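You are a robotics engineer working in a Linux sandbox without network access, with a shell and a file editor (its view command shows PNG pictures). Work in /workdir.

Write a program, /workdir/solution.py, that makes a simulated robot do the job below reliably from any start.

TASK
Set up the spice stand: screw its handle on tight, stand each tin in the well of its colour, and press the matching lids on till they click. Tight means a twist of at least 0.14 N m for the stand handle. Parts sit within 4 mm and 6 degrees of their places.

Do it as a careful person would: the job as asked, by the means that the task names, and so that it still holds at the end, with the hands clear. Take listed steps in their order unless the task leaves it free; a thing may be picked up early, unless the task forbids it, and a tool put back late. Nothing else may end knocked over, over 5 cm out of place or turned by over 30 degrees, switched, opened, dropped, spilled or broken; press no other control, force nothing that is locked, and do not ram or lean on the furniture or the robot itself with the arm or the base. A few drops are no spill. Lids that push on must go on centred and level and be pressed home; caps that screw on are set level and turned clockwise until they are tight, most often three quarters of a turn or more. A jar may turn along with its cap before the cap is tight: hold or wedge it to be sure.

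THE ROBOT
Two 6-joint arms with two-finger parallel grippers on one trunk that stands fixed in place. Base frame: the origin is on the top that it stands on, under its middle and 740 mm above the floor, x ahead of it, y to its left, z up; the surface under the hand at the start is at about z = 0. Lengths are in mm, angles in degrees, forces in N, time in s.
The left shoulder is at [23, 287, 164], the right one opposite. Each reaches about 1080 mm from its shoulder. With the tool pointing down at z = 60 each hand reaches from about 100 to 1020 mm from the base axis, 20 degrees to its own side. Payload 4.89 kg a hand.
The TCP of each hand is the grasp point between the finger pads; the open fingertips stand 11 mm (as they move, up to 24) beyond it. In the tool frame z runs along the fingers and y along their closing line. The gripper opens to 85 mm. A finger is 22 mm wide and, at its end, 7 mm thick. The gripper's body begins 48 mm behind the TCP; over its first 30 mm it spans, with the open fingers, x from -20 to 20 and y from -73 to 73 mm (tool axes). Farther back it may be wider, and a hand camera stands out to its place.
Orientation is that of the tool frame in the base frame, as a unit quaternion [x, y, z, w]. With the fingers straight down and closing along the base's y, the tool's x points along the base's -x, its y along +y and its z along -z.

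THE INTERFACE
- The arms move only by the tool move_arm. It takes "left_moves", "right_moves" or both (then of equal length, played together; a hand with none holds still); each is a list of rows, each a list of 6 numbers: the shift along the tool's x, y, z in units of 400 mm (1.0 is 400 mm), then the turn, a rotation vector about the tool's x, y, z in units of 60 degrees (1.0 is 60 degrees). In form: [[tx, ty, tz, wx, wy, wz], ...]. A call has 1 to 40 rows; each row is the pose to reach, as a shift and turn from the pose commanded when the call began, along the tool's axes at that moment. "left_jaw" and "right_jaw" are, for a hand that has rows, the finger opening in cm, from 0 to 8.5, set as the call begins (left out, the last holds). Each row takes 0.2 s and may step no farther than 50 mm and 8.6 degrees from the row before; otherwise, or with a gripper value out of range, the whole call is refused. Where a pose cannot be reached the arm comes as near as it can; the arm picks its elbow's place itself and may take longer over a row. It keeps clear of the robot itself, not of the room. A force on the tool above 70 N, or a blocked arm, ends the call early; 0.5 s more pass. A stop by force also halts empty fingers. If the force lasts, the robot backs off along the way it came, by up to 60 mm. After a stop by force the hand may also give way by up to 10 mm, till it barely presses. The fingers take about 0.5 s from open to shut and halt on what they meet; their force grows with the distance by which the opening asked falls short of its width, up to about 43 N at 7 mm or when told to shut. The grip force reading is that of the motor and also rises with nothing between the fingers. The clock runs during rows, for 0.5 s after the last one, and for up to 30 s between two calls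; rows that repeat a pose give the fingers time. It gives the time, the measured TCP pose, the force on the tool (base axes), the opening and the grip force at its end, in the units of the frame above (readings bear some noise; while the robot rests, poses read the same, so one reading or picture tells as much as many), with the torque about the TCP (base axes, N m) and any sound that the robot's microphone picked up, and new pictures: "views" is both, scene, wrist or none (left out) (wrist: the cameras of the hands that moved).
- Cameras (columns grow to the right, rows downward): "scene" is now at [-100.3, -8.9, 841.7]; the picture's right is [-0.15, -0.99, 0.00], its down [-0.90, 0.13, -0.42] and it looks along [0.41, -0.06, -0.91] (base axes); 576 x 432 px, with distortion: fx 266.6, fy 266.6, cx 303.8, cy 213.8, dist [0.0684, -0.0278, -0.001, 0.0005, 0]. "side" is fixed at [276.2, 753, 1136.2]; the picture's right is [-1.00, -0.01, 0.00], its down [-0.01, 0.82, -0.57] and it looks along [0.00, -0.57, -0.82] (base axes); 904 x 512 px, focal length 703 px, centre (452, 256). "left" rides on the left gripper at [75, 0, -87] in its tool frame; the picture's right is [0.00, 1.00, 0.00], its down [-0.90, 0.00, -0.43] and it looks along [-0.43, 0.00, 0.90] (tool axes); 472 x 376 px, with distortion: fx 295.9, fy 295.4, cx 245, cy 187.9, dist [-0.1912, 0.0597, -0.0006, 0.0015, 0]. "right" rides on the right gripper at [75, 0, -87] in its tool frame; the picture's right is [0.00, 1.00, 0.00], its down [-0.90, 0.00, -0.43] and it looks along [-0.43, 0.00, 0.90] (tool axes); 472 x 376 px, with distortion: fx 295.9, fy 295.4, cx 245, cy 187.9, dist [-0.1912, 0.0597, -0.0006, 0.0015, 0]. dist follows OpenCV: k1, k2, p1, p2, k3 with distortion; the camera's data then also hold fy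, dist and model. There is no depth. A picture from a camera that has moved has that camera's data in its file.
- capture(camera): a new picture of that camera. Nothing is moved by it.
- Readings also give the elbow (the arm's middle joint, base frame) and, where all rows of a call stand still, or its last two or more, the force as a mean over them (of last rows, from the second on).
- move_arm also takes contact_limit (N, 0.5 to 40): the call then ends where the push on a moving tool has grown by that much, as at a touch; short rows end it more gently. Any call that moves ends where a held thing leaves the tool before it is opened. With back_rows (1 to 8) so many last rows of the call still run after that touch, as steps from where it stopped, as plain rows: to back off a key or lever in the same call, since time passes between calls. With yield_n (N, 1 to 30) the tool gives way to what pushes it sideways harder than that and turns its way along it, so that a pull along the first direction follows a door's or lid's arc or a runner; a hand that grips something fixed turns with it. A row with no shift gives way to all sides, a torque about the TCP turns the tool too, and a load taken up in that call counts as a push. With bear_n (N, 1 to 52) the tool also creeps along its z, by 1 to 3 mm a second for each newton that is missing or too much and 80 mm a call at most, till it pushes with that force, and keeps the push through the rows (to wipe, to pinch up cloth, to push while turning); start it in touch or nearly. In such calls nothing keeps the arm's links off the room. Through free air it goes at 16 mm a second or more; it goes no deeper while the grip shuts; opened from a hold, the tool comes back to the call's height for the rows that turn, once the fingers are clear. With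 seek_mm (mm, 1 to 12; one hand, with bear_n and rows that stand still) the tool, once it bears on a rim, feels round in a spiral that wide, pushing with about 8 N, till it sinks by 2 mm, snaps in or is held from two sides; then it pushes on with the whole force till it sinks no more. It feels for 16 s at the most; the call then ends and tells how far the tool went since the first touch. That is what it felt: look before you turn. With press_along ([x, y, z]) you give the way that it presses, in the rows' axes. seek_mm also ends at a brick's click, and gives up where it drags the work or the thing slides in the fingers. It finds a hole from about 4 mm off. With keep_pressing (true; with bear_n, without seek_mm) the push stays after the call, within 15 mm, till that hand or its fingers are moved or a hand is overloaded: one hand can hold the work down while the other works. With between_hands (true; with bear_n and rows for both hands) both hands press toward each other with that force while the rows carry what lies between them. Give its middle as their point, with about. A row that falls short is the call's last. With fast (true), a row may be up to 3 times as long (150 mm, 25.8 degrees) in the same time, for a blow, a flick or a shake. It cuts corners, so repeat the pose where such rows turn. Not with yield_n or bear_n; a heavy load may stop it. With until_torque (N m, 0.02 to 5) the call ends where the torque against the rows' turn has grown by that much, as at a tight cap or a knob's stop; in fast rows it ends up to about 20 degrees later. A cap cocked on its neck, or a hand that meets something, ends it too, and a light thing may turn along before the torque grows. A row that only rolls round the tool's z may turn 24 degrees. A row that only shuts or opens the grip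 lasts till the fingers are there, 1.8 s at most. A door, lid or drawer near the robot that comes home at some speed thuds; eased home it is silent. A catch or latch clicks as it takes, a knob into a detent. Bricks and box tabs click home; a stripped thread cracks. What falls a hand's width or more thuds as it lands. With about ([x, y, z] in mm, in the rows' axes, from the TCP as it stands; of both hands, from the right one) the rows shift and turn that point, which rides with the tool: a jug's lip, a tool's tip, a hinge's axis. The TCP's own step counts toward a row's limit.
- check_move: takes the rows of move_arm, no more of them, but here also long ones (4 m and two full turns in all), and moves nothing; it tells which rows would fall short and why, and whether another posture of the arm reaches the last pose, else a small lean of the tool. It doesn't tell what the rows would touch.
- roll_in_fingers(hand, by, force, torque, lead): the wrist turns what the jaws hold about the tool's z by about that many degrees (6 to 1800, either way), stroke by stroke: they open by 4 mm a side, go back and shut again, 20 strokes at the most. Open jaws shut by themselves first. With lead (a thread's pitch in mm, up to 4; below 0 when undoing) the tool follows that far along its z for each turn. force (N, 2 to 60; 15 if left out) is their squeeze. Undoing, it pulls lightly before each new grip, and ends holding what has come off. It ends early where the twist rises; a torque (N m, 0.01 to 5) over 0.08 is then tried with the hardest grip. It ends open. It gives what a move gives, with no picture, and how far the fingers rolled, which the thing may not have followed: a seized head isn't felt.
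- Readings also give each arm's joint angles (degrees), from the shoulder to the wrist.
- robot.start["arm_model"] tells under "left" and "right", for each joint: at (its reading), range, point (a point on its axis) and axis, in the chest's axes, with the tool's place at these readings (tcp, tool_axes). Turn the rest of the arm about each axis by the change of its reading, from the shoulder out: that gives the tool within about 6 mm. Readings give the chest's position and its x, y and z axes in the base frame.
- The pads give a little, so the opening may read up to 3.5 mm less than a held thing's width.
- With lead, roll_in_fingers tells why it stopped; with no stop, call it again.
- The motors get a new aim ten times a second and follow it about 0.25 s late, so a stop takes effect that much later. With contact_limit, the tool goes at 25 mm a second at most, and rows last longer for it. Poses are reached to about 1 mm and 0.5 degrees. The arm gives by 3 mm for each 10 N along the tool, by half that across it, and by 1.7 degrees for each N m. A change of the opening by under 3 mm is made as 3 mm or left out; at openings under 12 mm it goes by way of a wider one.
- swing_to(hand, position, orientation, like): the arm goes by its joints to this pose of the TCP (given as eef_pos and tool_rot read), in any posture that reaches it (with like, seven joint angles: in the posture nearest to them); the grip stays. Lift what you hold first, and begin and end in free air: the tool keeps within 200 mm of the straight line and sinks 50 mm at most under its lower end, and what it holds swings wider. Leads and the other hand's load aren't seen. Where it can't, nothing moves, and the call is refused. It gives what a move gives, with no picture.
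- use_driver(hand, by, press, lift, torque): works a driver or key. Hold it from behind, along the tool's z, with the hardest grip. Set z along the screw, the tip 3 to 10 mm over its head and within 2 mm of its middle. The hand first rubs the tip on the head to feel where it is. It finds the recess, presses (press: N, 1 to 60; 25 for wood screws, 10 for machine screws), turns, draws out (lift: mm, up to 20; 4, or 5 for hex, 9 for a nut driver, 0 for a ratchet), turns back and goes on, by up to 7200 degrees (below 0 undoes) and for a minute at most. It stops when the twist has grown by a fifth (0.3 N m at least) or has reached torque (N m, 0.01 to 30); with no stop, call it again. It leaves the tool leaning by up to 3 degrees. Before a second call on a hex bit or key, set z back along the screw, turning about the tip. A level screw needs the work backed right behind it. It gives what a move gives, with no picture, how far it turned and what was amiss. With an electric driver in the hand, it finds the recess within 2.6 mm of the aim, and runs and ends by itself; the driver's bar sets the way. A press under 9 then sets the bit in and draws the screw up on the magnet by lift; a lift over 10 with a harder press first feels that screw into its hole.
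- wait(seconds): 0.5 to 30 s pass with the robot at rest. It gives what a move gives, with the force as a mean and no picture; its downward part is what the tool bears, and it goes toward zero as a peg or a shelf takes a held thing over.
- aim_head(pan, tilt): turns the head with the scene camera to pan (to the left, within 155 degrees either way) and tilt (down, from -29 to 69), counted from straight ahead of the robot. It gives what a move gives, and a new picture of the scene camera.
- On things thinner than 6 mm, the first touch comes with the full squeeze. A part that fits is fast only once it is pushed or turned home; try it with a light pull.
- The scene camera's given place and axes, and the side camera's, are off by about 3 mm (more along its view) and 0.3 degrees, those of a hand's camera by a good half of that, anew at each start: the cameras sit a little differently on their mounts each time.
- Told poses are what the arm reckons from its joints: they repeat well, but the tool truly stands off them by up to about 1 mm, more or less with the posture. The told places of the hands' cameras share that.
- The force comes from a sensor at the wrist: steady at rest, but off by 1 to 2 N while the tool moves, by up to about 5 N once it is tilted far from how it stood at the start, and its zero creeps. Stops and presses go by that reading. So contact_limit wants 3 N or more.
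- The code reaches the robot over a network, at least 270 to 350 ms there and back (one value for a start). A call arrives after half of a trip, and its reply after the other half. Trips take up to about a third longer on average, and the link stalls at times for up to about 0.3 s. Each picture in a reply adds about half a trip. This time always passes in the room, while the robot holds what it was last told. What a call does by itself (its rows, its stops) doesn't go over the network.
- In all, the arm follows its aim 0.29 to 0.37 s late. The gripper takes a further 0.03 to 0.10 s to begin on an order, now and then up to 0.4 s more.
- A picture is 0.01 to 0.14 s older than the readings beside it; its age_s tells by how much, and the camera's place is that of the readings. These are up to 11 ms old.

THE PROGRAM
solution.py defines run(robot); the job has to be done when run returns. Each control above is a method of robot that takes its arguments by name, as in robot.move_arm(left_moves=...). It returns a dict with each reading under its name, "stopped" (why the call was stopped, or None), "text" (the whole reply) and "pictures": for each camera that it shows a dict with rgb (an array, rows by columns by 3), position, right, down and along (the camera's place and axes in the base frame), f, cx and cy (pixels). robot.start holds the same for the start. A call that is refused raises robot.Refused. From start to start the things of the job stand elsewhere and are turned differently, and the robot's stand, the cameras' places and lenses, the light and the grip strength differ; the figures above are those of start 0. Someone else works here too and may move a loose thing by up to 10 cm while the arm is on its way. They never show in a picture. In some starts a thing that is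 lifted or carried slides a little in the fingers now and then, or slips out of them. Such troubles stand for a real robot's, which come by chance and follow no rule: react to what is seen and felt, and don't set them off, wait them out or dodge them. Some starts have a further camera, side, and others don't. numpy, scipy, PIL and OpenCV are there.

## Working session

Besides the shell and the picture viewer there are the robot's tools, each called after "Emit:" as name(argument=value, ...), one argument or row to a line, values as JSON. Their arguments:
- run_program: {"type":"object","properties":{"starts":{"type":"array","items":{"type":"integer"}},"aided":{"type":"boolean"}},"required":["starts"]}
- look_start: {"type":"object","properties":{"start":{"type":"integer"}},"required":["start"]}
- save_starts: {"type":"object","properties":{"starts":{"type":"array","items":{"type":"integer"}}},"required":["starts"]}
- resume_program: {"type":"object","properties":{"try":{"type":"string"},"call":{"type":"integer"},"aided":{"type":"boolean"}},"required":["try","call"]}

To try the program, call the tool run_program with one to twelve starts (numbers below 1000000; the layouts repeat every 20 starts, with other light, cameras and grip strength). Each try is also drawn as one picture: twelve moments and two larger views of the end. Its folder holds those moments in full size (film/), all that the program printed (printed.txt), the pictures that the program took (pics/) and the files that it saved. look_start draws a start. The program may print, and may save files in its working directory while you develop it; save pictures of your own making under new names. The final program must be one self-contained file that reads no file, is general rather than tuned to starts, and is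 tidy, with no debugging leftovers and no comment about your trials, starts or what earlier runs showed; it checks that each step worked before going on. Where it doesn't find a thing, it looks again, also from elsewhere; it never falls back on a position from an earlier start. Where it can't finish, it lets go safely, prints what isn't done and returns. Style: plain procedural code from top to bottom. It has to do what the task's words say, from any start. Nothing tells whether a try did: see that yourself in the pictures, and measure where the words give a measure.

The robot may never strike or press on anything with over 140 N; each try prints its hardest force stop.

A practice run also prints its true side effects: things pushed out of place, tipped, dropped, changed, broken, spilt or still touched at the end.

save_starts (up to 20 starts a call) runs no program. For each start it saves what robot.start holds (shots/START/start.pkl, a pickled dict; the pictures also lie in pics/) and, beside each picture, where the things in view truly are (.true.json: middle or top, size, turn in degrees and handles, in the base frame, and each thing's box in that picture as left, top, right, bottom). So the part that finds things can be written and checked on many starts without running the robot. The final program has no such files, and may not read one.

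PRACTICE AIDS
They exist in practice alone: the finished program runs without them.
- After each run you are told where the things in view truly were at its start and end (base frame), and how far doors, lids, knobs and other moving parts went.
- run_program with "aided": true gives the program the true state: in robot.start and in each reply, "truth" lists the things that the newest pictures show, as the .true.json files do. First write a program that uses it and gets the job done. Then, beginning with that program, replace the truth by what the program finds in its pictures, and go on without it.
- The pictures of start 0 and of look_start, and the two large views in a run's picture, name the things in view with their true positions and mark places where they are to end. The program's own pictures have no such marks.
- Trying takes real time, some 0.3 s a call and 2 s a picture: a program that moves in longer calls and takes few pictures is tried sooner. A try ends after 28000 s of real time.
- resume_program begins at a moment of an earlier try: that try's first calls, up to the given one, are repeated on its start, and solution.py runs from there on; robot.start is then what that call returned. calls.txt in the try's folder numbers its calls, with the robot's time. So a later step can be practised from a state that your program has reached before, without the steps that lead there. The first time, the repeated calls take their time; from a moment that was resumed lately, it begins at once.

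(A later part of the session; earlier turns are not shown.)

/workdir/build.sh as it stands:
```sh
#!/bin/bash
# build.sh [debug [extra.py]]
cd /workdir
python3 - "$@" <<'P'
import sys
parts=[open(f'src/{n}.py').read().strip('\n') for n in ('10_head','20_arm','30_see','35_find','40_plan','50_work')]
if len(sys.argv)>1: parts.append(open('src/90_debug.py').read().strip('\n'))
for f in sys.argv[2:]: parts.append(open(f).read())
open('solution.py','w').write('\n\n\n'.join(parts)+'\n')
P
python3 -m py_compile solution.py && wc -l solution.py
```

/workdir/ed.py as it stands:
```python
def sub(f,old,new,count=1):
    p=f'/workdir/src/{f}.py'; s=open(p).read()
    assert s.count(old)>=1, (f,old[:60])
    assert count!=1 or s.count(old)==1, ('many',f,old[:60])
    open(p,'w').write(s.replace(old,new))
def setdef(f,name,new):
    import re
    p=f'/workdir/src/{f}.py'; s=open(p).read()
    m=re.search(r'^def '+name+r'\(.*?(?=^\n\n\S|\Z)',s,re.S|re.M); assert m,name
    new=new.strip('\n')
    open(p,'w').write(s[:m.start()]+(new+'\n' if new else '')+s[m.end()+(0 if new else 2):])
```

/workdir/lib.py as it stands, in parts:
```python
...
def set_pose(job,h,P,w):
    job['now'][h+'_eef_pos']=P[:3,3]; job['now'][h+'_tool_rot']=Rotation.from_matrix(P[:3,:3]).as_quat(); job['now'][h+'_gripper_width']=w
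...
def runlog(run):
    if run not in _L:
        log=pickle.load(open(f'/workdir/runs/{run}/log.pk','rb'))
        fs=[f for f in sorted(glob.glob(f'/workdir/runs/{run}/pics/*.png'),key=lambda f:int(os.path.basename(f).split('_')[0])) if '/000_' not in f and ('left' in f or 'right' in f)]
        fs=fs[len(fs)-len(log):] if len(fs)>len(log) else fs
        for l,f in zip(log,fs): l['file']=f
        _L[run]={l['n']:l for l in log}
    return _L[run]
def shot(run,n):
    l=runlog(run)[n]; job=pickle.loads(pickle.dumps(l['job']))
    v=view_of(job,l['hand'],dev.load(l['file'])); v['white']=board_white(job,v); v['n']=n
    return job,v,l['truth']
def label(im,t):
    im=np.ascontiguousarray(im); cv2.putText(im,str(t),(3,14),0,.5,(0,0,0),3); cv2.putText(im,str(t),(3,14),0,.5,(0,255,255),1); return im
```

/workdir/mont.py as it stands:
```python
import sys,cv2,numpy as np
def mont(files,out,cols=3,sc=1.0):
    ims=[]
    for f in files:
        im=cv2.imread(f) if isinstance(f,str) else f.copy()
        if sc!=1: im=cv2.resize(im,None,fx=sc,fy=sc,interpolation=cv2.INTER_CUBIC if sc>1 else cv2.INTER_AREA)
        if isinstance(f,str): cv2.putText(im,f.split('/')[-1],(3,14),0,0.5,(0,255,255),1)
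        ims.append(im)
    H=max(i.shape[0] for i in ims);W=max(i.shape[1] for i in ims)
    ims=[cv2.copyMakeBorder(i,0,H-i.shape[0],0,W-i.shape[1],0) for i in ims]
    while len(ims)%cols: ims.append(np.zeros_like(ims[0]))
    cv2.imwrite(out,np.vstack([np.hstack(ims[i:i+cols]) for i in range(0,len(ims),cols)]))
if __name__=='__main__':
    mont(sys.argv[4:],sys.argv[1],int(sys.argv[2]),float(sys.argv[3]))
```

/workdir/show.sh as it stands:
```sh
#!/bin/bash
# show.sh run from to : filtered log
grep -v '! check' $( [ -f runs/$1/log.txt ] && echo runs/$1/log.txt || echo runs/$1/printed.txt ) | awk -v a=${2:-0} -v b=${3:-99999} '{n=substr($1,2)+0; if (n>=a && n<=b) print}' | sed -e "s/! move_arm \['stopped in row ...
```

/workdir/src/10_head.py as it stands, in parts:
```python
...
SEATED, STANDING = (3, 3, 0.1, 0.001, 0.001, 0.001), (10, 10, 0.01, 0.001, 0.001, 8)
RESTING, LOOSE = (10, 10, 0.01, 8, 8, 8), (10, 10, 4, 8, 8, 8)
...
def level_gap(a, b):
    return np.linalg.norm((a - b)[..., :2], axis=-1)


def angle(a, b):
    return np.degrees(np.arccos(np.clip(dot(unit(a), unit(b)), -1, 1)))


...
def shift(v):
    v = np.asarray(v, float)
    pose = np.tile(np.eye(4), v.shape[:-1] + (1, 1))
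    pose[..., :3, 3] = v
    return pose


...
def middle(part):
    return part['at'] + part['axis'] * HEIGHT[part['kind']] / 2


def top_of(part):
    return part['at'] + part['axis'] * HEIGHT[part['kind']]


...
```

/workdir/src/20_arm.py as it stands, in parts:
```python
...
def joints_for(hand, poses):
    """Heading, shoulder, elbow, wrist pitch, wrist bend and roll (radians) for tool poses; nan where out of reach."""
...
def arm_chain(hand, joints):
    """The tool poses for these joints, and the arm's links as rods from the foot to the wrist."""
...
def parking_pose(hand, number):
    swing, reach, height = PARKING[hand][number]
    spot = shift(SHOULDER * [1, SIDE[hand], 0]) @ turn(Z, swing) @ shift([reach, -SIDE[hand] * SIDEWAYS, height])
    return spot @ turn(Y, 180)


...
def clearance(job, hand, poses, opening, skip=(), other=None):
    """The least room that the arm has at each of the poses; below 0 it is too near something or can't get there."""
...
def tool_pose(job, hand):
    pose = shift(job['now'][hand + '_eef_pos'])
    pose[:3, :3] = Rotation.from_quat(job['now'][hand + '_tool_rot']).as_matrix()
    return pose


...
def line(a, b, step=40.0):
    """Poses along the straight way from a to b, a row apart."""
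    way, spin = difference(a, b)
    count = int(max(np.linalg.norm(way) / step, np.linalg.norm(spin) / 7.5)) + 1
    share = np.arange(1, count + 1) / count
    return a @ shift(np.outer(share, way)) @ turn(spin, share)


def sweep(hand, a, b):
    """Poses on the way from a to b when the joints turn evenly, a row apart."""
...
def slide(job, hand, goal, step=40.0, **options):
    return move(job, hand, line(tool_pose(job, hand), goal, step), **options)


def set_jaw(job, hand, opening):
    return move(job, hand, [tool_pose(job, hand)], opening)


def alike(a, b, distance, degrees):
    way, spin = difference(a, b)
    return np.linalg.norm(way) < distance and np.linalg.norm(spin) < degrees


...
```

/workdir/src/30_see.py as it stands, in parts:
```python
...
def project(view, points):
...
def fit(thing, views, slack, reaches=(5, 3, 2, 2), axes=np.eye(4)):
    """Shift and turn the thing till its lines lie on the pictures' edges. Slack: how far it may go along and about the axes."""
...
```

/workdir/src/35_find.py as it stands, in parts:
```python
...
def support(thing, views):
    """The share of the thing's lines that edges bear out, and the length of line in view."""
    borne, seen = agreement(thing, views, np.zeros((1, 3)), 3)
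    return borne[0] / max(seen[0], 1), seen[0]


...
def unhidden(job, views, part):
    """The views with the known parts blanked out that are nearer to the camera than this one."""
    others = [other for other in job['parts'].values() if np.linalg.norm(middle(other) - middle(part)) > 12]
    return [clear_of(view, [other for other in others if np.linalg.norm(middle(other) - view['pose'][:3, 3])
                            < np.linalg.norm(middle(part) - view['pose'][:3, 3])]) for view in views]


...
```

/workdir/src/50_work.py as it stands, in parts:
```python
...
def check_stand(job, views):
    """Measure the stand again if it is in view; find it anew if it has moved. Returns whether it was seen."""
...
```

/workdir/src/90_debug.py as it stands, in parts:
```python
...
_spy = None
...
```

Emit:
resume_program(
  try="018_start45",
  call=53,
  aided=true,
)

```text
start 45: the program ran to its end; ended at 123 s after 27 calls; force stops 0; side effects: tins handle is still touched; picture: runs/020_start45/film.png
truly, at the start (base frame, mm): spice stand middle [313.0, 3.0, 30.0], turned -90.0 degrees; yellow spice tin middle [360.0, 352.0, 36.0], turned -82.0 degrees; red spice tin middle [210.0, 202.0, 36.0], turned -128.0 degrees; green spice tin middle [330.0, 268.0, 36.0], turned -174.0 degrees; white spice tin middle [140.0, 308.0, 26.0], turned 84.0 degrees; black spice tin middle [432.0, 173.0, 36.0], turned 118.0 degrees; purple spice tin middle [303.0, 161.0, 36.0], turned 26.0 degrees; yellow tin lid middle [384.0, -313.0, 17.0], turned 42.0 degrees; red tin lid middle [281.0, -342.0, 17.0], turned 161.0 degrees; green tin lid middle [348.0, -170.0, 17.0], turned -143.0 degrees; white tin lid middle [441.0, -163.0, 17.0], turned 175.0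 degrees; black tin lid middle [199.0, -158.0, 17.0], turned -62.0 degrees; purple tin lid middle [470.0, -297.0, 15.0], turned 35.0 degrees; stand handle middle [376.0, -238.0, 25.0], turned 33.0 degrees; spice stand leaflet middle [583.0, 3.0, 133.0], turned -90.0 degrees; white prep board middle [313.0, 3.0, 5.0], turned -90.0 degrees
truly, at the end (base frame, mm): spice stand middle [313.0, 3.0, 30.0], turned -90.0 degrees; yellow spice tin middle [360.0, 352.0, 36.0], turned -82.0 degrees; red spice tin middle [210.0, 202.0, 36.0], turned -128.0 degrees; green spice tin middle [330.0, 268.0, 36.0], turned -174.0 degrees; white spice tin middle [140.0, 308.0, 26.0], turned 84.0 degrees; black spice tin middle [432.0, 173.0, 36.0], turned 118.0 degrees; purple spice tin middle [303.0, 161.0, 36.0], turned 27.0 degrees; yellow tin lid middle [384.0, -313.0, 17.0], turned 42.0 degrees; red tin lid middle [281.0, -342.0, 17.0], turned 161.0 degrees; green tin lid middle [348.0, -170.0, 17.0], turned -143.0 degrees; white tin lid middle [441.0, -163.0, 17.0], turned 175.0 degrees; black tin lid middle [199.0, -158.0, 17.0], turned -62.0 degrees; purple tin lid middle [470.0, -297.0, 15.0], turned 34.0 degrees; stand handle middle [377.0, -238.0, 143.0], turned 34.0 degrees; white prep board middle [313.0, 3.0, 5.0], turned -90.0 degrees; spice stand leaflet middle [583.0, 3.0, 133.0], turned -90.0 degrees
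start  None [373.3, -231.4, 40.2] F [-2.5, 0.1, 0.2] w 39.7 ([376.0, -238.0, 25.0], [4.0, 45.0], 91)
[[-0.43, 0.87, 0.24], [0.75, 0.49, -0.44], [-0.5, -0.0, -0.87]]
deeper  None [374.3, -232.9, 37.9] F [-2.1, 0.5, 1.1] w 39.7 ([376.0, -238.0, 25.0], [4.0, 45.0], 91)
shut  None [374.2, -232.8, 38.0] F [-2.1, 0.5, 1.2] w 20.3 ([377.0, -237.0, 25.0], [4.0, 45.0], 91)
rest  None [374.3, -232.9, 38.0] F [-1.8, 0.2, 1.3] w 20.3 ([377.0, -237.0, 25.0], [4.0, 45.0], 91)
rest  None [374.3, -232.9, 38.0] F [-1.7, 0.6, 1.3] w 20.3 ([377.0, -237.0, 25.0], [4.0, 45.0], 91)
rest  None [374.3, -232.9, 38.0] F [-1.7, 0.2, 1.3] w 20.3 ([377.0, -237.0, 25.0], [4.0, 45.0], 91)
lift  None [373.9, -233.0, 44.3] F [-2.0, 0.0, -0.3] w 20.3 ([377.0, -237.0, 25.0], [4.0, 45.0], 91)
lift  None [373.9, -232.8, 50.3] F [-1.3, 0.0, -0.6] w 20.3 ([377.0, -237.0, 31.0], [10.0, 51.0], 91)
lift  None [373.9, -233.0, 56.2] F [-1.7, -0.7, -0.9] w 20.3 ([376.0, -237.0, 37.0], [16.0, 57.0], 91)
lift  None [373.6, -233.1, 62.2] F [-1.5, 0.1, -1.0] w 20.3 ([376.0, -238.0, 43.0], [22.0, 63.0], 91)
lift  None [373.8, -233.1, 87.0] F [-1.7, 0.3, -1.0] w 20.3 ([377.0, -238.0, 68.0], [47.0, 88.0], 91)
lift  None [374.2, -233.1, 112.3] F [-1.5, -0.2, -1.2] w 20.3 ([377.0, -237.0, 93.0], [72.0, 113.0], 91)
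lift  None [374.0, -233.3, 137.1] F [-2.0, 0.1, -1.0] w 20.3 ([377.0, -238.0, 118.0], [97.0, 138.0], 91)
lift  None [374.1, -233.2, 162.1] F [-1.8, 0.4, -0.2] w 20.3 ([377.0, -238.0, 143.0], [122.0, 163.0], 91)
```

```bash
cd /workdir && cat > src/exp3.py <<'E'
def _experiment(robot):
    job = {'robot': robot, 'now': robot.start, 'heard': ''}
    hand = 'right'
    def tell(tag):
        r = job['now']; t = _spy.truth.get('handle')
        print(tag, (r.get('stopped') or '')[:70], r.get('heard'), r[hand + '_eef_pos'], 'w', r[hand + '_gripper_width'])
    start = tool_pose(job, hand)
    slide(job, hand, start @ shift(3 * Z), 1, contact_limit=5); tell('deeper')
    set_jaw(job, hand, 0); tell('shut')
    slide(job, hand, shift(30 * Z) @ tool_pose(job, hand)); tell('lift')
    slide(job, hand, shift(100 * Z) @ tool_pose(job, hand)); tell('lift')
    for k in range(3):
        slide(job, hand, shift([0, -150, 0]) @ tool_pose(job, hand)); tell('side')
        slide(job, hand, shift([0, 150, 0]) @ tool_pose(job, hand)); tell('side')
E
./build.sh debug src/exp3.py
```

```text
1760 solution.py
```

Emit:
resume_program(
  try="018_start45",
  call=53,
  aided=true,
)

```text
start 45: the program ran to its end; ended at 113 s after 10 calls; force stops 0; side effects: tins handle is still touched; picture: runs/021_start45/film.png
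truly, at the start (base frame, mm): spice stand middle [313.0, 3.0, 30.0], turned -90.0 degrees; yellow spice tin middle [360.0, 352.0, 36.0], turned -82.0 degrees; red spice tin middle [210.0, 202.0, 36.0], turned -128.0 degrees; green spice tin middle [330.0, 268.0, 36.0], turned -174.0 degrees; white spice tin middle [140.0, 308.0, 26.0], turned 84.0 degrees; black spice tin middle [432.0, 173.0, 36.0], turned 118.0 degrees; purple spice tin middle [303.0, 161.0, 36.0], turned 26.0 degrees; yellow tin lid middle [384.0, -313.0, 17.0], turned 42.0 degrees; red tin lid middle [281.0, -342.0, 17.0], turned 161.0 degrees; green tin lid middle [348.0, -170.0, 17.0], turned -143.0 degrees; white tin lid middle [441.0, -163.0, 17.0], turned 175.0 degrees; black tin lid middle [199.0, -158.0, 17.0], turned -62.0 degrees; purple tin lid middle [470.0, -297.0, 15.0], turned 35.0 degrees; stand handle middle [376.0, -238.0, 25.0], turned 33.0 degrees; spice stand leaflet middle [583.0, 3.0, 133.0], turned -90.0 degrees; white prep board middle [313.0, 3.0, 5.0], turned -90.0 degrees
truly, at the end (base frame, mm): spice stand middle [313.0, 3.0, 30.0], turned -90.0 degrees; yellow spice tin middle [360.0, 352.0, 36.0], turned -82.0 degrees; red spice tin middle [210.0, 202.0, 36.0], turned -128.0 degrees; green spice tin middle [330.0, 268.0, 36.0], turned -174.0 degrees; white spice tin middle [140.0, 308.0, 26.0], turned 84.0 degrees; black spice tin middle [432.0, 173.0, 36.0], turned 118.0 degrees; purple spice tin middle [303.0, 161.0, 36.0], turned 26.0 degrees; yellow tin lid middle [384.0, -313.0, 17.0], turned 42.0 degrees; red tin lid middle [281.0, -342.0, 17.0], turned 161.0 degrees; green tin lid middle [348.0, -170.0, 17.0], turned -143.0 degrees; white tin lid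 middle [441.0, -163.0, 17.0], turned 175.0 degrees; black tin lid middle [199.0, -158.0, 17.0], turned -62.0 degrees; purple tin lid middle [470.0, -297.0, 15.0], turned 35.0 degrees; stand handle middle [376.0, -237.0, 155.0], turned 34.0 degrees; white prep board middle [313.0, 3.0, 5.0], turned -90.0 degrees; spice stand leaflet middle [583.0, 3.0, 133.0], turned -90.0 degrees
deeper  None [374.0, -232.8, 38.2] w 39.7
shut  None [374.0, -232.7, 38.3] w 20.3
lift  None [373.7, -232.9, 68.4] w 20.3
lift  None [373.5, -233.1, 167.9] w 20.3
side  None [374.0, -382.8, 168.7] w 20.3
side  None [373.5, -232.9, 167.7] w 20.3
side  None [374.3, -382.6, 168.7] w 20.3
side  None [373.5, -233.0, 168.2] w 20.3
side  None [374.0, -382.8, 167.9] w 20.3
side  None [373.3, -232.5, 168.5] w 20.3
```

```bash
cd /workdir && sed -i 's/start @ shift(3 \* Z), 1, contact_limit=5/start @ shift(0.01 * Z), 0.004, contact_limit=5/' src/exp3.py && ./build.sh debug src/exp3.py
```

```text
1760 solution.py
```

Emit:
resume_program(
  try="018_start45",
  call=53,
  aided=true,
)

```text
start 45: the program ran to its end; ended at 113 s after 10 calls; force stops 0; side effects: tins handle is still touched; picture: runs/022_start45/film.png
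truly, at the start (base frame, mm): spice stand middle [313.0, 3.0, 30.0], turned -90.0 degrees; yellow spice tin middle [360.0, 352.0, 36.0], turned -82.0 degrees; red spice tin middle [210.0, 202.0, 36.0], turned -128.0 degrees; green spice tin middle [330.0, 268.0, 36.0], turned -174.0 degrees; white spice tin middle [140.0, 308.0, 26.0], turned 84.0 degrees; black spice tin middle [432.0, 173.0, 36.0], turned 118.0 degrees; purple spice tin middle [303.0, 161.0, 36.0], turned 26.0 degrees; yellow tin lid middle [384.0, -313.0, 17.0], turned 42.0 degrees; red tin lid middle [281.0, -342.0, 17.0], turned 161.0 degrees; green tin lid middle [348.0, -170.0, 17.0], turned -143.0 degrees; white tin lid middle [441.0, -163.0, 17.0], turned 175.0 degrees; black tin lid middle [199.0, -158.0, 17.0], turned -62.0 degrees; purple tin lid middle [470.0, -297.0, 15.0], turned 35.0 degrees; stand handle middle [376.0, -238.0, 25.0], turned 33.0 degrees; spice stand leaflet middle [583.0, 3.0, 133.0], turned -90.0 degrees; white prep board middle [313.0, 3.0, 5.0], turned -90.0 degrees
truly, at the end (base frame, mm): spice stand middle [313.0, 3.0, 30.0], turned -90.0 degrees; yellow spice tin middle [360.0, 352.0, 36.0], turned -82.0 degrees; red spice tin middle [210.0, 202.0, 36.0], turned -128.0 degrees; green spice tin middle [330.0, 268.0, 36.0], turned -174.0 degrees; white spice tin middle [140.0, 308.0, 26.0], turned 84.0 degrees; black spice tin middle [432.0, 173.0, 36.0], turned 118.0 degrees; purple spice tin middle [303.0, 161.0, 36.0], turned 26.0 degrees; yellow tin lid middle [384.0, -313.0, 17.0], turned 42.0 degrees; red tin lid middle [281.0, -342.0, 17.0], turned 161.0 degrees; green tin lid middle [348.0, -170.0, 17.0], turned -143.0 degrees; white tin lid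 middle [441.0, -163.0, 17.0], turned 175.0 degrees; black tin lid middle [199.0, -158.0, 17.0], turned -62.0 degrees; purple tin lid middle [470.0, -297.0, 15.0], turned 35.0 degrees; stand handle middle [376.0, -237.0, 155.0], turned 33.0 degrees; white prep board middle [313.0, 3.0, 5.0], turned -90.0 degrees; spice stand leaflet middle [583.0, 3.0, 133.0], turned -90.0 degrees
deeper  None [373.3, -231.4, 40.2] w 39.7
shut  None [373.3, -231.4, 40.3] w 20.3
lift  None [373.2, -231.7, 70.9] w 20.3
lift  None [372.9, -231.7, 170.3] w 20.3
side  None [373.2, -381.6, 170.6] w 20.3
side  None [373.2, -231.5, 170.6] w 20.3
side  None [373.4, -381.5, 170.5] w 20.3
side  None [373.0, -231.4, 170.6] w 20.3
side  None [373.4, -381.8, 171.0] w 20.3
side  None [372.9, -231.3, 170.1] w 20.3
```

```bash
cd /workdir && sed -i '/deeper/d' src/exp3.py && sed -i 's/for k in range(3)/for k in range(0)/' src/exp3.py && ./build.sh debug src/exp3.py
```

```text
1759 solution.py
```

Emit:
resume_program(
  try="018_start45",
  call=53,
  aided=true,
)

```text
start 45: the program ran to its end; ended at 100 s after 3 calls; force stops 0; side effects: tins handle is still touched; picture: runs/023_start45/film.png
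truly, at the start (base frame, mm): spice stand middle [313.0, 3.0, 30.0], turned -90.0 degrees; yellow spice tin middle [360.0, 352.0, 36.0], turned -82.0 degrees; red spice tin middle [210.0, 202.0, 36.0], turned -128.0 degrees; green spice tin middle [330.0, 268.0, 36.0], turned -174.0 degrees; white spice tin middle [140.0, 308.0, 26.0], turned 84.0 degrees; black spice tin middle [432.0, 173.0, 36.0], turned 118.0 degrees; purple spice tin middle [303.0, 161.0, 36.0], turned 26.0 degrees; yellow tin lid middle [384.0, -313.0, 17.0], turned 42.0 degrees; red tin lid middle [281.0, -342.0, 17.0], turned 161.0 degrees; green tin lid middle [348.0, -170.0, 17.0], turned -143.0 degrees; white tin lid middle [441.0, -163.0, 17.0], turned 175.0 degrees; black tin lid middle [199.0, -158.0, 17.0], turned -62.0 degrees; purple tin lid middle [470.0, -297.0, 15.0], turned 35.0 degrees; stand handle middle [376.0, -238.0, 25.0], turned 33.0 degrees; spice stand leaflet middle [583.0, 3.0, 133.0], turned -90.0 degrees; white prep board middle [313.0, 3.0, 5.0], turned -90.0 degrees
truly, at the end (base frame, mm): spice stand middle [313.0, 3.0, 30.0], turned -90.0 degrees; yellow spice tin middle [360.0, 352.0, 36.0], turned -82.0 degrees; red spice tin middle [210.0, 202.0, 36.0], turned -128.0 degrees; green spice tin middle [330.0, 268.0, 36.0], turned -174.0 degrees; white spice tin middle [140.0, 308.0, 26.0], turned 84.0 degrees; black spice tin middle [432.0, 173.0, 36.0], turned 118.0 degrees; purple spice tin middle [303.0, 161.0, 36.0], turned 26.0 degrees; yellow tin lid middle [384.0, -313.0, 17.0], turned 42.0 degrees; red tin lid middle [281.0, -342.0, 17.0], turned 161.0 degrees; green tin lid middle [348.0, -170.0, 17.0], turned -143.0 degrees; white tin lid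 middle [441.0, -163.0, 17.0], turned 175.0 degrees; black tin lid middle [199.0, -158.0, 17.0], turned -62.0 degrees; purple tin lid middle [470.0, -297.0, 15.0], turned 35.0 degrees; stand handle middle [376.0, -237.0, 155.0], turned 34.0 degrees; white prep board middle [313.0, 3.0, 5.0], turned -90.0 degrees; spice stand leaflet middle [583.0, 3.0, 133.0], turned -90.0 degrees
shut  None [373.3, -231.4, 40.3] w 20.3
lift  None [373.2, -231.7, 70.8] w 20.3
lift  None [373.1, -231.6, 170.7] w 20.3
```

```bash
cd /workdir
cat > e6.py <<'E'
exec(open('ed.py').read())
setdef('20_arm','route','''
def path_through(hand, stops):
    """Poses from the first stop to the last: straight at both ends, by the joints in between."""
    legs = [sweep(hand, a, b) for a, b in zip(stops[1:-2], stops[2:-1])]
    rise, descent = ([] if alike(a, b, 0.1, 0.1) else [line(a, b)] for a, b in (stops[:2], stops[-2:]))
    return np.concatenate(rise + legs + descent)


def direct_ways(job, hand, ends, opening):
    """Stops for going up, across and down, the lowest way first."""
    for height in (0, 130, 170, 220, 280, 340):
        yield [ends[0], *(shift(Z * max(height - pose[2, 3], 0)) @ pose for pose in ends), ends[1]]


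def detours(job, hand, ends, opening):
    """Stops for going by way of some other posture that has room, the shortest way first."""
    lifted = []
    for end in ends:
        poses = shift(np.outer(np.arange(0, max(220 - end[2, 3], 1), 20), Z)) @ end
        lifted.append(poses[clearance(job, hand, poses, opening).argmax()])
    joints = joints_for(hand, np.array(lifted))
    if np.isfinite(joints).all():
        draw = np.random.default_rng(0)
        between = joints[0] + draw.random((600, 1)) * (joints[1] - joints[0]) + draw.normal(0, (0.5, 0.4, 0.4, 0.4, 0.3, 0.4), (600, 6))
        vias = arm_chain(hand, between[np.argsort(np.linalg.norm(between[:, None] - joints, axis=-1).sum(-1))])[0]
        for via in vias[(clearance(job, hand, vias, opening) > 25) & (vias[:, 2, 3] > 130)][:60]:
            yield [ends[0], lifted[0], via, lifted[1], ends[1]]


def route(job, hand, goal, opening):
    """The poses of a way to the goal that has room, or None."""
    ends = np.array([tool_pose(job, hand), goal])
    room_at_ends = clearance(job, hand, ends, opening)
    for plans in (direct_ways, detours):
        ways = []
        for stops in plans(job, hand, ends, opening):
            path = path_through(hand, stops)
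            room = clearance(job, hand, path, opening)
            from_ends = np.linalg.norm(path[:, None, :3, 3] - ends[:, :3, 3], axis=-1)
            wanted = np.minimum((room_at_ends + 0.12 * np.maximum(from_ends - 50, 0)).min(-1), 25)
            if (room > np.minimum(wanted, 0) - 2).all():
                ways.append((max((wanted - room).max(), 2), path))
        for _, path in sorted(ways, key=lambda way: way[0])[:6]:
            if not falls_short(job, hand, path):
                return path
    return None
''')
E
python3 e6.py && cat > t_r.py <<'E'
exec(open('lib.py').read())
falls_short=lambda *a: False
def tell(job,hand,goal,op=60):
    t=time.time(); p=route(job,hand,goal,op); print('  ',hand,tool_pose(job,hand)[:3,3].round(),'->',goal[:3,3].round(),'ends',clearance(job,hand,[tool_pose(job,hand),goal],op).round(), None if p is None else (len(p),clearance(job,hand,p,op).round().astype(int).tolist()),round(time.time()-t,1))
for run,n,pos in (('018_start54',175,None),('018_start58',98,None)):
    L=runlog(run); k=max(m for m in L if m<=n+1); job=L[k]['job']; hand='right'
    P=tool_pose(job,hand); print(k,P[:3,3].round(),P[:3,2].round(2),'joints',np.degrees(joints_for(hand,P)).round(),'left',tool_pose(job,'left')[:3,3].round(), job['held'])
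    if job['held']:
        job['load']['right']=None
        P[:3,3]={54:[525,347,93],58:[256,221,72]}[int(run[-2:])]; set_pose(job,hand,P,60)
    tell(job,hand,parking_pose(hand,0))
    tell(job,'left',parking_pose('left',0))
    set_pose(job,'right',parking_pose('right',0),60)
    tell(job,'left',parking_pose('left',0)); tell(job,'left',parking_pose('left',2))
E
python3 t_r.py
```

```text
169 [523. 348.  58.] [-0.01  0.   -1.  ] joints [50. 69. 24.  0.  0. 20.] left [ 56. 823. 289.] green tin
   right [525. 347.  93.] -> [ 444. -417.  290.] ends [20. 53.] (24, [46, 71, 72, 72, 55, 53, 48, 60, 62, 51, 42, 38, 35, 32, 30, 28, 28, 28, 29, 31, 34, 39, 45, 53]) 0.7
   left [ 56. 823. 289.] -> [443. 451. 290.] ends [118.   4.] (15, [118, 118, 118, 118, 118, 112, 81, 53, 53, 53, 53, 53, 53, 36, 4]) 0.0
   left [ 56. 823. 289.] -> [443. 451. 290.] ends [118.  53.] (15, [118, 118, 118, 118, 118, 112, 81, 53, 53, 53, 53, 53, 53, 53, 53]) 0.0
   left [ 56. 823. 289.] -> [296. 191. 330.] ends [118.  94.] (22, [118, 118, 118, 118, 118, 117, 87, 61, 37, 34, 33, 31, 29, 27, 25, 23, 22, 20, 19, 41, 66, 94]) 0.0
91 [208. 202.  68.] [-0.81 -0.3  -0.5 ] joints [54. 54. 58. 56. 29. 18.] left [ 56. 823. 290.] white tin
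   right [256. 221.  72.] -> [ 444. -417.  290.] ends [21. 53.] (23, [46, 64, 76, 58, 43, 33, 28, 27, 30, 28, 31, 40, 41, 47, 48, 52, 58, 66, 77, 76, 68, 60, 53]) 0.6
   left [ 56. 823. 290.] -> [443. 451. 290.] ends [117.  53.] (15, [117, 118, 118, 118, 96, 63, 53, 53, 53, 53, 53, 53, 53, 53, 53]) 0.0
   left [ 56. 823. 290.] -> [443. 451. 290.] ends [117.  53.] (15, [117, 118, 118, 118, 96, 63, 53, 53, 53, 53, 53, 53, 53, 53, 53]) 0.0
   left [ 56. 823. 290.] -> [296. 191. 330.] ends [117.  44.] (22, [117, 117, 118, 118, 99, 67, 39, 37, 36, 34, 32, 30, 28, 27, 25, 23, 21, 20, 18, 16, 16, 44]) 0.0
```

```bash
cd /workdir && cat > t_g.py <<'E'
exec(open('lib.py').read())
L=runlog('018_start58'); print(sorted(L)[:30])
k=min(m for m in L if m>66); job=L[k]['job']
for n,p in job['parts'].items(): print(n,middle(p).round(),p['axis'].round(2))
print(job['clutter'] and np.array(job['clutter'])[:,[0,1,7]].round())
_,v,_=shot('018_start58',66); cv2.imwrite('v/a.png',draw(v,[p for p in job['parts'].values()],2))
E
python3 t_g.py
```

```text
[7, 10, 13, 18, 21, 24, 27, 30, 33, 38, 41, 44, 51, 53, 58, 63, 66, 71, 73, 78, 91, 103, 105, 110, 115, 122, 124, 129, 132, 140]
purple tin [313. 133.  36.] [-0. -0.  1.]
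red tin [113. 115.  23.] [-1.   -0.02 -0.  ]
yellow lid [ 224. -295.   17.] [-0.  0.  1.]
green lid [ 328. -257.   17.] [-0. -0.  1.]
white tin [113. 247.  23.] [-1.    0.03  0.  ]
yellow tin [354. 320.  32.] [0.   0.32 0.95]
black lid [ 224. -213.   17.] [-0.  0.  1.]
black tin [390. 116.  36.] [-0.  0.  1.]
white lid [ 404. -212.   17.] [-0. -0.  1.]
green tin [461. 211.  36.] [0. 0. 1.]
purple lid [ 295. -370.   17.] [0. 0. 1.]
red lid [ 472. -299.   15.] [ 0.33 -0.    0.95]
handle [ 436. -299.   25.] [ 0.34  0.94 -0.  ]
[]
```

View /workdir/v/a.png

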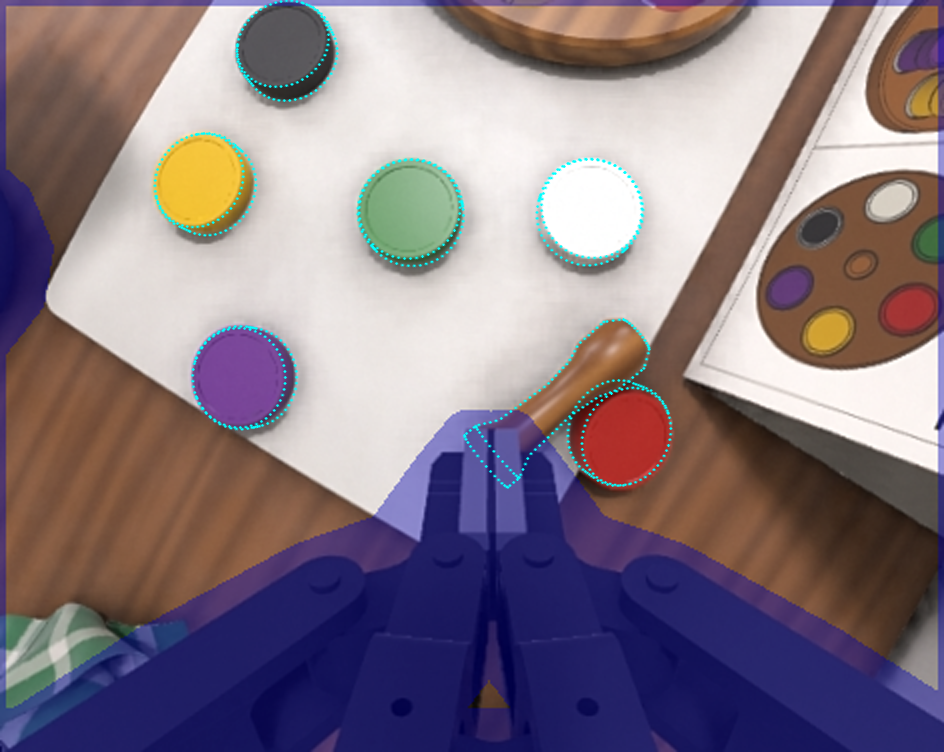

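```bash
cd /workdir && ./show.sh 018_start58 245 330 | grep -v "NO ROUTE" | head -50; cat > t_g.py <<'E'
exec(open('lib.py').read())
L=runlog('018_start58'); ims=[]
for n in sorted(L):
    if n<255: continue
    job,v,T=shot('018_start58',n); t=T['yellow lid']
    if t['tilt']<100: continue
    p={'kind':'lid','at':np.array(t['centre'],float)-7*Z,'axis':Z}
    px=project(v,middle(p))
    if 20<px[0]<450 and 10<px[1]<300:
        print(n,t['centre'],t['tilt'],px.round(), np.linalg.norm(v['pose'][:3,3]-p['at']).round())
        ims.append(label(draw(v,[],4,box=(px[0]-40,px[1]-40,80,80),mask=False),n))
cv2.imwrite('v/a.png',mont(ims[:8],4) if ims else np.zeros((9,9)))
E
cat mont.py; python3 t_g.py
```

```text
[245 444s] examine yellow lid True [248.0,-299.2,17.0] tilt 0,0.79 true [249.0,-299.0,17.0] 0
[250 452s] pick yellow lid 0 left 50.0
[253 455s] in hand [-8.1 -0.3 1.7] swivel 4.5 0.32 [305.5,-119.9,135.0] tilt 4
[255 457s] in hand [-0.8 -0.3 0. ] swivel 0.0 0.34 [312.8,-119.0,90.8] tilt 0
[257 466s] felt round
[257 466s] short -0.6 off [ 1.3 -0. ] F [0.3,0.4,2.3]
[260 470s] in place yellow lid False [313.2,-118.5,70.0] tilt 0 0.21 true [464.0,-130.0,17.0] 176
[262 472s] in place yellow lid True [315.1,-116.6,70.0] tilt 0 0.46 true [464.0,-130.0,17.0] 176
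[267 488s] NO CLICK
[267 488s] == put_on yellow lid FAILED
[272 494s] examine purple lid True [293.5,-367.8,17.0] tilt 0,0.75 true [294.0,-368.0,17.0] 0
[274 496s] examine purple lid True [293.4,-367.7,17.0] tilt 0,0.75 true [294.0,-368.0,17.0] 0
[279 504s] pick purple lid 0 left 50.8
[288 522s] felt round
[288 522s] short 1.6 off [ 0.3 -0.4] F [-1.3,-0.9,3.5]
[291 525s] in place purple lid True [251.3,-83.3,70.0] tilt 0 0.64 true [251.0,-82.0,71.0] 0
[293 532s] ! move_arm [heard: snap,stopped in row 19 left hand: TOUCH] [251.5,-84.2,100.8] F [0.4,0.2,2.4] Mz 0.02 w 0.0
[294 533s] == put_on purple lid True
[301 544s] examine black lid True [224.2,-212.5,17.0] tilt 0,0.74 true [223.0,-212.0,17.0] 0
[303 546s] examine black lid True [224.1,-212.4,17.0] tilt 0,0.73 true [223.0,-212.0,17.0] 0
[308 554s] in hand [ 0.4 -0.4 -1.6] swivel 0.4 0.76 [223.7,-213.4,48.7] tilt 0
[308 554s] pick black lid 0 right 50.8
[315 569s] felt round
[315 569s] short 2.2 off [ 0.3 -0.1] F [1.0,-0.5,3.2]
[318 572s] in place black lid True [252.7,-10.7,70.0] tilt 0 0.64 true [252.0,-11.0,71.0] 0
[320 579s] ! move_arm [heard: snap,stopped in row 20 right hand: TOUCH] [252.9,-10.5,101.1] F [0.0,0.5,3.5] Mz 0.03 w 0.0
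[321 580s] == put_on black lid True
[323 584s] cpu 92 real 1064 {move_arm: 184,721,check_move: 63,125,capture: 76,114}
import sys,cv2,numpy as np
def mont(files,out,cols=3,sc=1.0):
    ims=[]
    for f in files:
        im=cv2.imread(f) if isinstance(f,str) else f.copy()
        if sc!=1: im=cv2.resize(im,None,fx=sc,fy=sc,interpolation=cv2.INTER_CUBIC if sc>1 else cv2.INTER_AREA)
        if isinstance(f,str): cv2.putText(im,f.split('/')[-1],(3,14),0,0.5,(0,255,255),1)
        ims.append(im)
    H=max(i.shape[0] for i in ims);W=max(i.shape[1] for i in ims)
    ims=[cv2.copyMakeBorder(i,0,H-i.shape[0],0,W-i.shape[1],0) for i in ims]
    while len(ims)%cols: ims.append(np.zeros_like(ims[0]))
    cv2.imwrite(out,np.vstack([np.hstack(ims[i:i+cols]) for i in range(0,len(ims),cols)]))
if __name__=='__main__':
    mont(sys.argv[4:],sys.argv[1],int(sys.argv[2]),float(sys.argv[3]))
284 [464.0, -130.0, 17.0] 176 [417. 260.] 354.0
286 [464.0, -130.0, 17.0] 176 [443. 290.] 327.0
291 [464.0, -130.0, 17.0] 176 [418. 259.] 358.0Traceback (most recent call last):
  File "/workdir/t_g.py", line 12, in <module>
    cv2.imwrite('v/a.png',mont(ims[:8],4) if ims else np.zeros((9,9)))
                          ~~~~^^^^^^^^^^^
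  File "/workdir/mont.py", line 12, in mont
    cv2.imwrite(out,np.vstack([np.hstack(ims[i:i+cols]) for i in range(0,len(ims),cols)]))
    ~~~~~~~~~~~^^^^^^^^^^^^^^^^^^^^^^^^^^^^^^^^^^^^^^^^^^^^^^^^^^^^^^^^^^^^^^^^^^^^^^^^^^^
cv2.error: OpenCV(4.12.0) :-1: error: (-5:Bad argument) in function 'imwrite'
> Overload resolution failed:
>  - Expected 'filename' to be a str or path-like object
>  - Expected 'filename' to be a str or path-like object
```

```bash
cd /workdir && cat > t_ip.py <<'E'
exec(open('lib.py').read())
import re
pos=[];neg=[]
for run in sys.argv[1:]:
    f=f'runs/{run}/log.txt'; f=f if os.path.exists(f) else f'runs/{run}/printed.txt'
    for l in open(f):
        m=re.match(r'\[(\d+) .*in place (\w+) (tin|lid) (\w+)',l)
        if not m: continue
        n=int(m[1]); job,v,T=shot(run,n); name=m[2]+' lid'; check_stand(job,[v]); tin=job['parts'][m[2]+' tin']
        lid={'kind':'lid','name':name,'at':top_of(tin)-9.6*Z,'axis':Z}
        job['parts'].pop(name,None)
        mine=unhidden(job,[v],lid)
        if m[3]=='tin':
            tin=fit(tin,mine,SEATED); lid['at']=top_of(tin)-9.6*Z
        job['parts'].pop(m[2]+' tin'); mine=unhidden(job,[v],lid)
        level,loose=fit(lid,mine,SEATED),fit(lid,mine,LOOSE); bare=fit(tin,mine,SEATED)
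        t=T.get(name); on=m[3]=='lid' and t['centre'][2]>60
        row=(run[-2:],n,m[2],round(support(level,mine)[0],2),round(support(loose,mine)[0],2),'bare',round(support(bare,mine)[0],2),round(support(tin,mine)[0],2),'lev',round(level_gap(level['at'],lid['at']),1),'loose',round(level_gap(middle(loose),middle(lid)),1),round((middle(loose)-middle(lid))[2],1),round(angle(loose['axis'],Z)),t['tilt'] if on else '')
        (pos if on else neg).append(row)
for tag,rows in (('POS',pos),('NEG',neg)):
    print(tag)
    for r in rows: print(*r)
E
OMP_NUM_THREADS=1 python3 t_ip.py 018_start41 018_start42 018_start45 018_start50 018_start55 018_start56 018_start58
```

```text
POS
41 346 white 0.67 0.72 bare 0.42 0.42 lev 1.8 loose 2.8 2.8 1 0
41 348 white 0.71 0.78 bare 0.44 0.32 lev 1.9 loose 3.3 3.8 3 0
41 371 green 0.77 0.78 bare 0.44 0.37 lev 1.5 loose 0.4 -1.4 4 0
41 394 red 0.74 0.75 bare 0.38 0.31 lev 1.4 loose 1.4 -0.2 2 0
41 425 yellow 0.76 0.77 bare 0.47 0.39 lev 0.5 loose 1.1 1.3 2 0
41 449 purple 0.7 0.74 bare 0.44 0.44 lev 1.8 loose 0.2 2.9 1 0
41 451 purple 0.72 0.81 bare 0.44 0.43 lev 1.5 loose 1.8 5.4 10 0
41 504 purple 0.71 0.74 bare 0.43 0.27 lev 0.9 loose 1.9 1.9 2 0
41 543 black 0.69 0.69 bare 0.31 0.25 lev 0.7 loose 0.5 0.4 0 0
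42 272 white 0.62 0.59 bare 0.46 0.42 lev 1.3 loose 0.9 -2.5 5 0
42 295 green 0.78 0.77 bare 0.44 0.38 lev 1.5 loose 1.1 -0.8 1 0
42 318 red 0.72 0.75 bare 0.3 0.28 lev 2.6 loose 2.4 0.4 4 0
42 343 yellow 0.74 0.79 bare 0.49 0.48 lev 0.4 loose 1.1 2.5 3 0
42 371 purple 0.75 0.76 bare 0.35 0.33 lev 0.3 loose 0.1 1.0 3 0
42 397 black 0.61 0.61 bare 0.31 0.27 lev 0.2 loose 0.4 -0.7 2 0
45 309 white 0.6 0.61 bare 0.36 0.37 lev 0.5 loose 0.1 1.1 1 0
45 332 green 0.74 0.77 bare 0.49 0.47 lev 0.8 loose 0.3 -1.3 1 0
45 359 red 0.7 0.76 bare 0.38 0.23 lev 1.8 loose 0.5 -2.2 2 0
45 394 yellow 0.72 0.69 bare 0.42 0.38 lev 2.5 loose 0.6 2.5 6 0
45 417 purple 0.78 0.78 bare 0.48 0.48 lev 0.2 loose 0.2 0.1 0 0
45 441 black 0.66 0.67 bare 0.35 0.31 lev 0.6 loose 1.1 0.9 1 0
50 275 white 0.7 0.74 bare 0.48 0.27 lev 0.5 loose 1.2 1.2 2 0
50 277 white 0.72 0.72 bare 0.47 0.25 lev 0.8 loose 1.1 0.7 0 0
50 300 green 0.73 0.76 bare 0.44 0.39 lev 0.8 loose 1.7 -1.6 0 0
50 323 red 0.76 0.77 bare 0.43 0.4 lev 0.7 loose 0.4 -1.5 1 0
50 350 yellow 0.72 0.72 bare 0.36 0.29 lev 0.8 loose 0.6 -0.5 1 0
50 377 purple 0.68 0.69 bare 0.39 0.32 lev 0.5 loose 0.8 1.5 3 0
50 420 black 0.63 0.62 bare 0.32 0.33 lev 0.7 loose 0.7 -0.0 2 0
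55 276 white 0.62 0.64 bare 0.41 0.41 lev 0.6 loose 0.1 1.6 1 0
55 307 green 0.76 0.77 bare 0.5 0.49 lev 0.8 loose 0.4 -1.3 1 0
55 339 red 0.73 0.74 bare 0.4 0.34 lev 0.8 loose 0.8 1.0 5 0
55 392 yellow 0.72 0.76 bare 0.41 0.4 lev 2.0 loose 1.1 1.6 1 0
55 394 yellow 0.78 0.82 bare 0.45 0.42 lev 1.4 loose 0.6 3.5 2 0
55 417 purple 0.74 0.8 bare 0.4 0.4 lev 0.8 loose 1.4 2.0 10 0
55 440 black 0.63 0.63 bare 0.35 0.35 lev 1.0 loose 2.4 3.0 2 0
56 312 white 0.56 0.49 bare 0.34 0.32 lev 1.4 loose 0.7 -2.5 5 0
56 335 green 0.74 0.73 bare 0.4 0.34 lev 1.2 loose 0.8 -0.7 1 0
56 358 red 0.7 0.7 bare 0.37 0.37 lev 0.3 loose 0.5 -0.7 2 0
56 383 yellow 0.68 0.69 bare 0.38 0.38 lev 0.5 loose 0.2 0.9 1 0
56 406 purple 0.72 0.72 bare 0.35 0.35 lev 1.1 loose 0.8 -0.6 1 0
56 429 black 0.62 0.61 bare 0.2 0.18 lev 1.0 loose 0.9 0.3 0 0
58 291 purple 0.69 0.7 bare 0.32 0.28 lev 0.7 loose 0.9 0.6 1 0
58 318 black 0.67 0.66 bare 0.38 0.38 lev 0.6 loose 0.6 0.1 1 0
NEG
41 186 white 0.27 0.31 bare 0.71 0.71 lev 1.5 loose 2.5 -3.8 4 
41 206 green 0.27 0.33 bare 0.8 0.8 lev 2.0 loose 3.0 -4.9 5 
41 255 red 0.29 0.34 bare 0.71 0.71 lev 2.0 loose 1.9 -1.9 4 
41 276 yellow 0.31 0.34 bare 0.77 0.76 lev 2.2 loose 2.2 -2.3 3 
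41 296 purple 0.32 0.33 bare 0.79 0.79 lev 2.4 loose 1.7 3.2 5 
41 316 black 0.28 0.35 bare 0.71 0.71 lev 2.0 loose 1.2 -1.7 12 
42 149 white 0.26 0.29 bare 0.71 0.71 lev 1.6 loose 2.5 -3.6 3 
42 169 green 0.27 0.42 bare 0.77 0.77 lev 1.8 loose 3.4 -7.2 10 
42 189 red 0.31 0.48 bare 0.66 0.67 lev 2.2 loose 4.2 -10.1 8 
42 209 yellow 0.35 0.36 bare 0.71 0.71 lev 2.1 loose 2.5 -1.1 7 
42 229 purple 0.24 0.35 bare 0.72 0.72 lev 1.5 loose 3.1 -7.1 9 
42 249 black 0.26 0.65 bare 0.66 0.66 lev 1.5 loose 6.6 -19.1 5 
45 183 white 0.3 0.38 bare 0.74 0.74 lev 1.6 loose 4.3 -8.0 2 
45 206 green 0.28 0.45 bare 0.77 0.76 lev 2.0 loose 3.0 -6.1 10 
45 226 red 0.3 0.46 bare 0.66 0.66 lev 2.8 loose 3.0 -6.1 10 
45 246 yellow 0.34 0.53 bare 0.68 0.68 lev 2.1 loose 6.2 -14.8 5 
45 266 purple 0.31 0.62 bare 0.71 0.72 lev 1.7 loose 6.3 -16.2 6 
45 286 black 0.28 0.67 bare 0.69 0.69 lev 1.6 loose 6.1 -17.6 5 
50 148 white 0.23 0.29 bare 0.63 0.63 lev 2.2 loose 2.4 -3.6 5 
50 171 green 0.27 0.59 bare 0.75 0.75 lev 2.3 loose 5.7 -13.9 6 
50 191 red 0.23 0.36 bare 0.64 0.64 lev 2.5 loose 2.9 -5.7 10 
50 211 yellow 0.27 0.61 bare 0.6 0.6 lev 2.5 loose 6.7 -17.1 7 
50 231 purple 0.29 0.38 bare 0.71 0.7 lev 1.4 loose 3.7 -8.0 10 
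50 252 black 0.29 0.61 bare 0.68 0.68 lev 1.9 loose 6.3 -16.4 5 
55 137 white 0.34 0.35 bare 0.73 0.73 lev 1.7 loose 2.6 -2.1 1 
55 160 green 0.3 0.43 bare 0.75 0.75 lev 2.3 loose 3.0 -5.6 9 
55 192 red 0.29 0.45 bare 0.64 0.64 lev 2.0 loose 3.4 -7.5 9 
55 212 yellow 0.35 0.51 bare 0.69 0.69 lev 2.5 loose 2.2 -2.8 11 
55 232 purple 0.3 0.63 bare 0.66 0.66 lev 2.2 loose 2.4 -10.8 11 
55 252 black 0.31 0.73 bare 0.66 0.66 lev 2.0 loose 6.1 -14.4 5 
56 130 white 0.29 0.32 bare 0.67 0.67 lev 1.8 loose 2.7 -3.0 1 
56 191 green 0.26 0.29 bare 0.78 0.78 lev 1.9 loose 2.3 -2.3 6 
56 211 red 0.26 0.41 bare 0.72 0.72 lev 2.3 loose 4.2 -9.9 8 
56 249 yellow 0.27 0.34 bare 0.69 0.69 lev 2.0 loose 2.8 -3.8 4 
56 269 purple 0.26 0.62 bare 0.71 0.71 lev 1.4 loose 6.6 -18.2 6 
56 289 black 0.25 0.63 bare 0.68 0.68 lev 1.3 loose 6.7 -19.0 5 
58 157 red 0.27 0.5 bare 0.71 0.71 lev 2.1 loose 6.0 -14.5 6 
58 177 yellow 0.4 0.43 bare 0.7 0.7 lev 2.5 loose 1.9 1.5 4 
58 197 purple 0.33 0.34 bare 0.74 0.74 lev 2.3 loose 1.6 -0.2 4 
58 217 black 0.25 0.65 bare 0.7 0.7 lev 1.6 loose 6.0 -15.6 5 
58 260 yellow 0.34 0.53 bare 0.62 0.6 lev 2.2 loose 3.8 -9.0 11 
58 262 yellow 0.36 0.47 bare 0.59 0.56 lev 2.5 loose 1.7 -4.4 2 
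```

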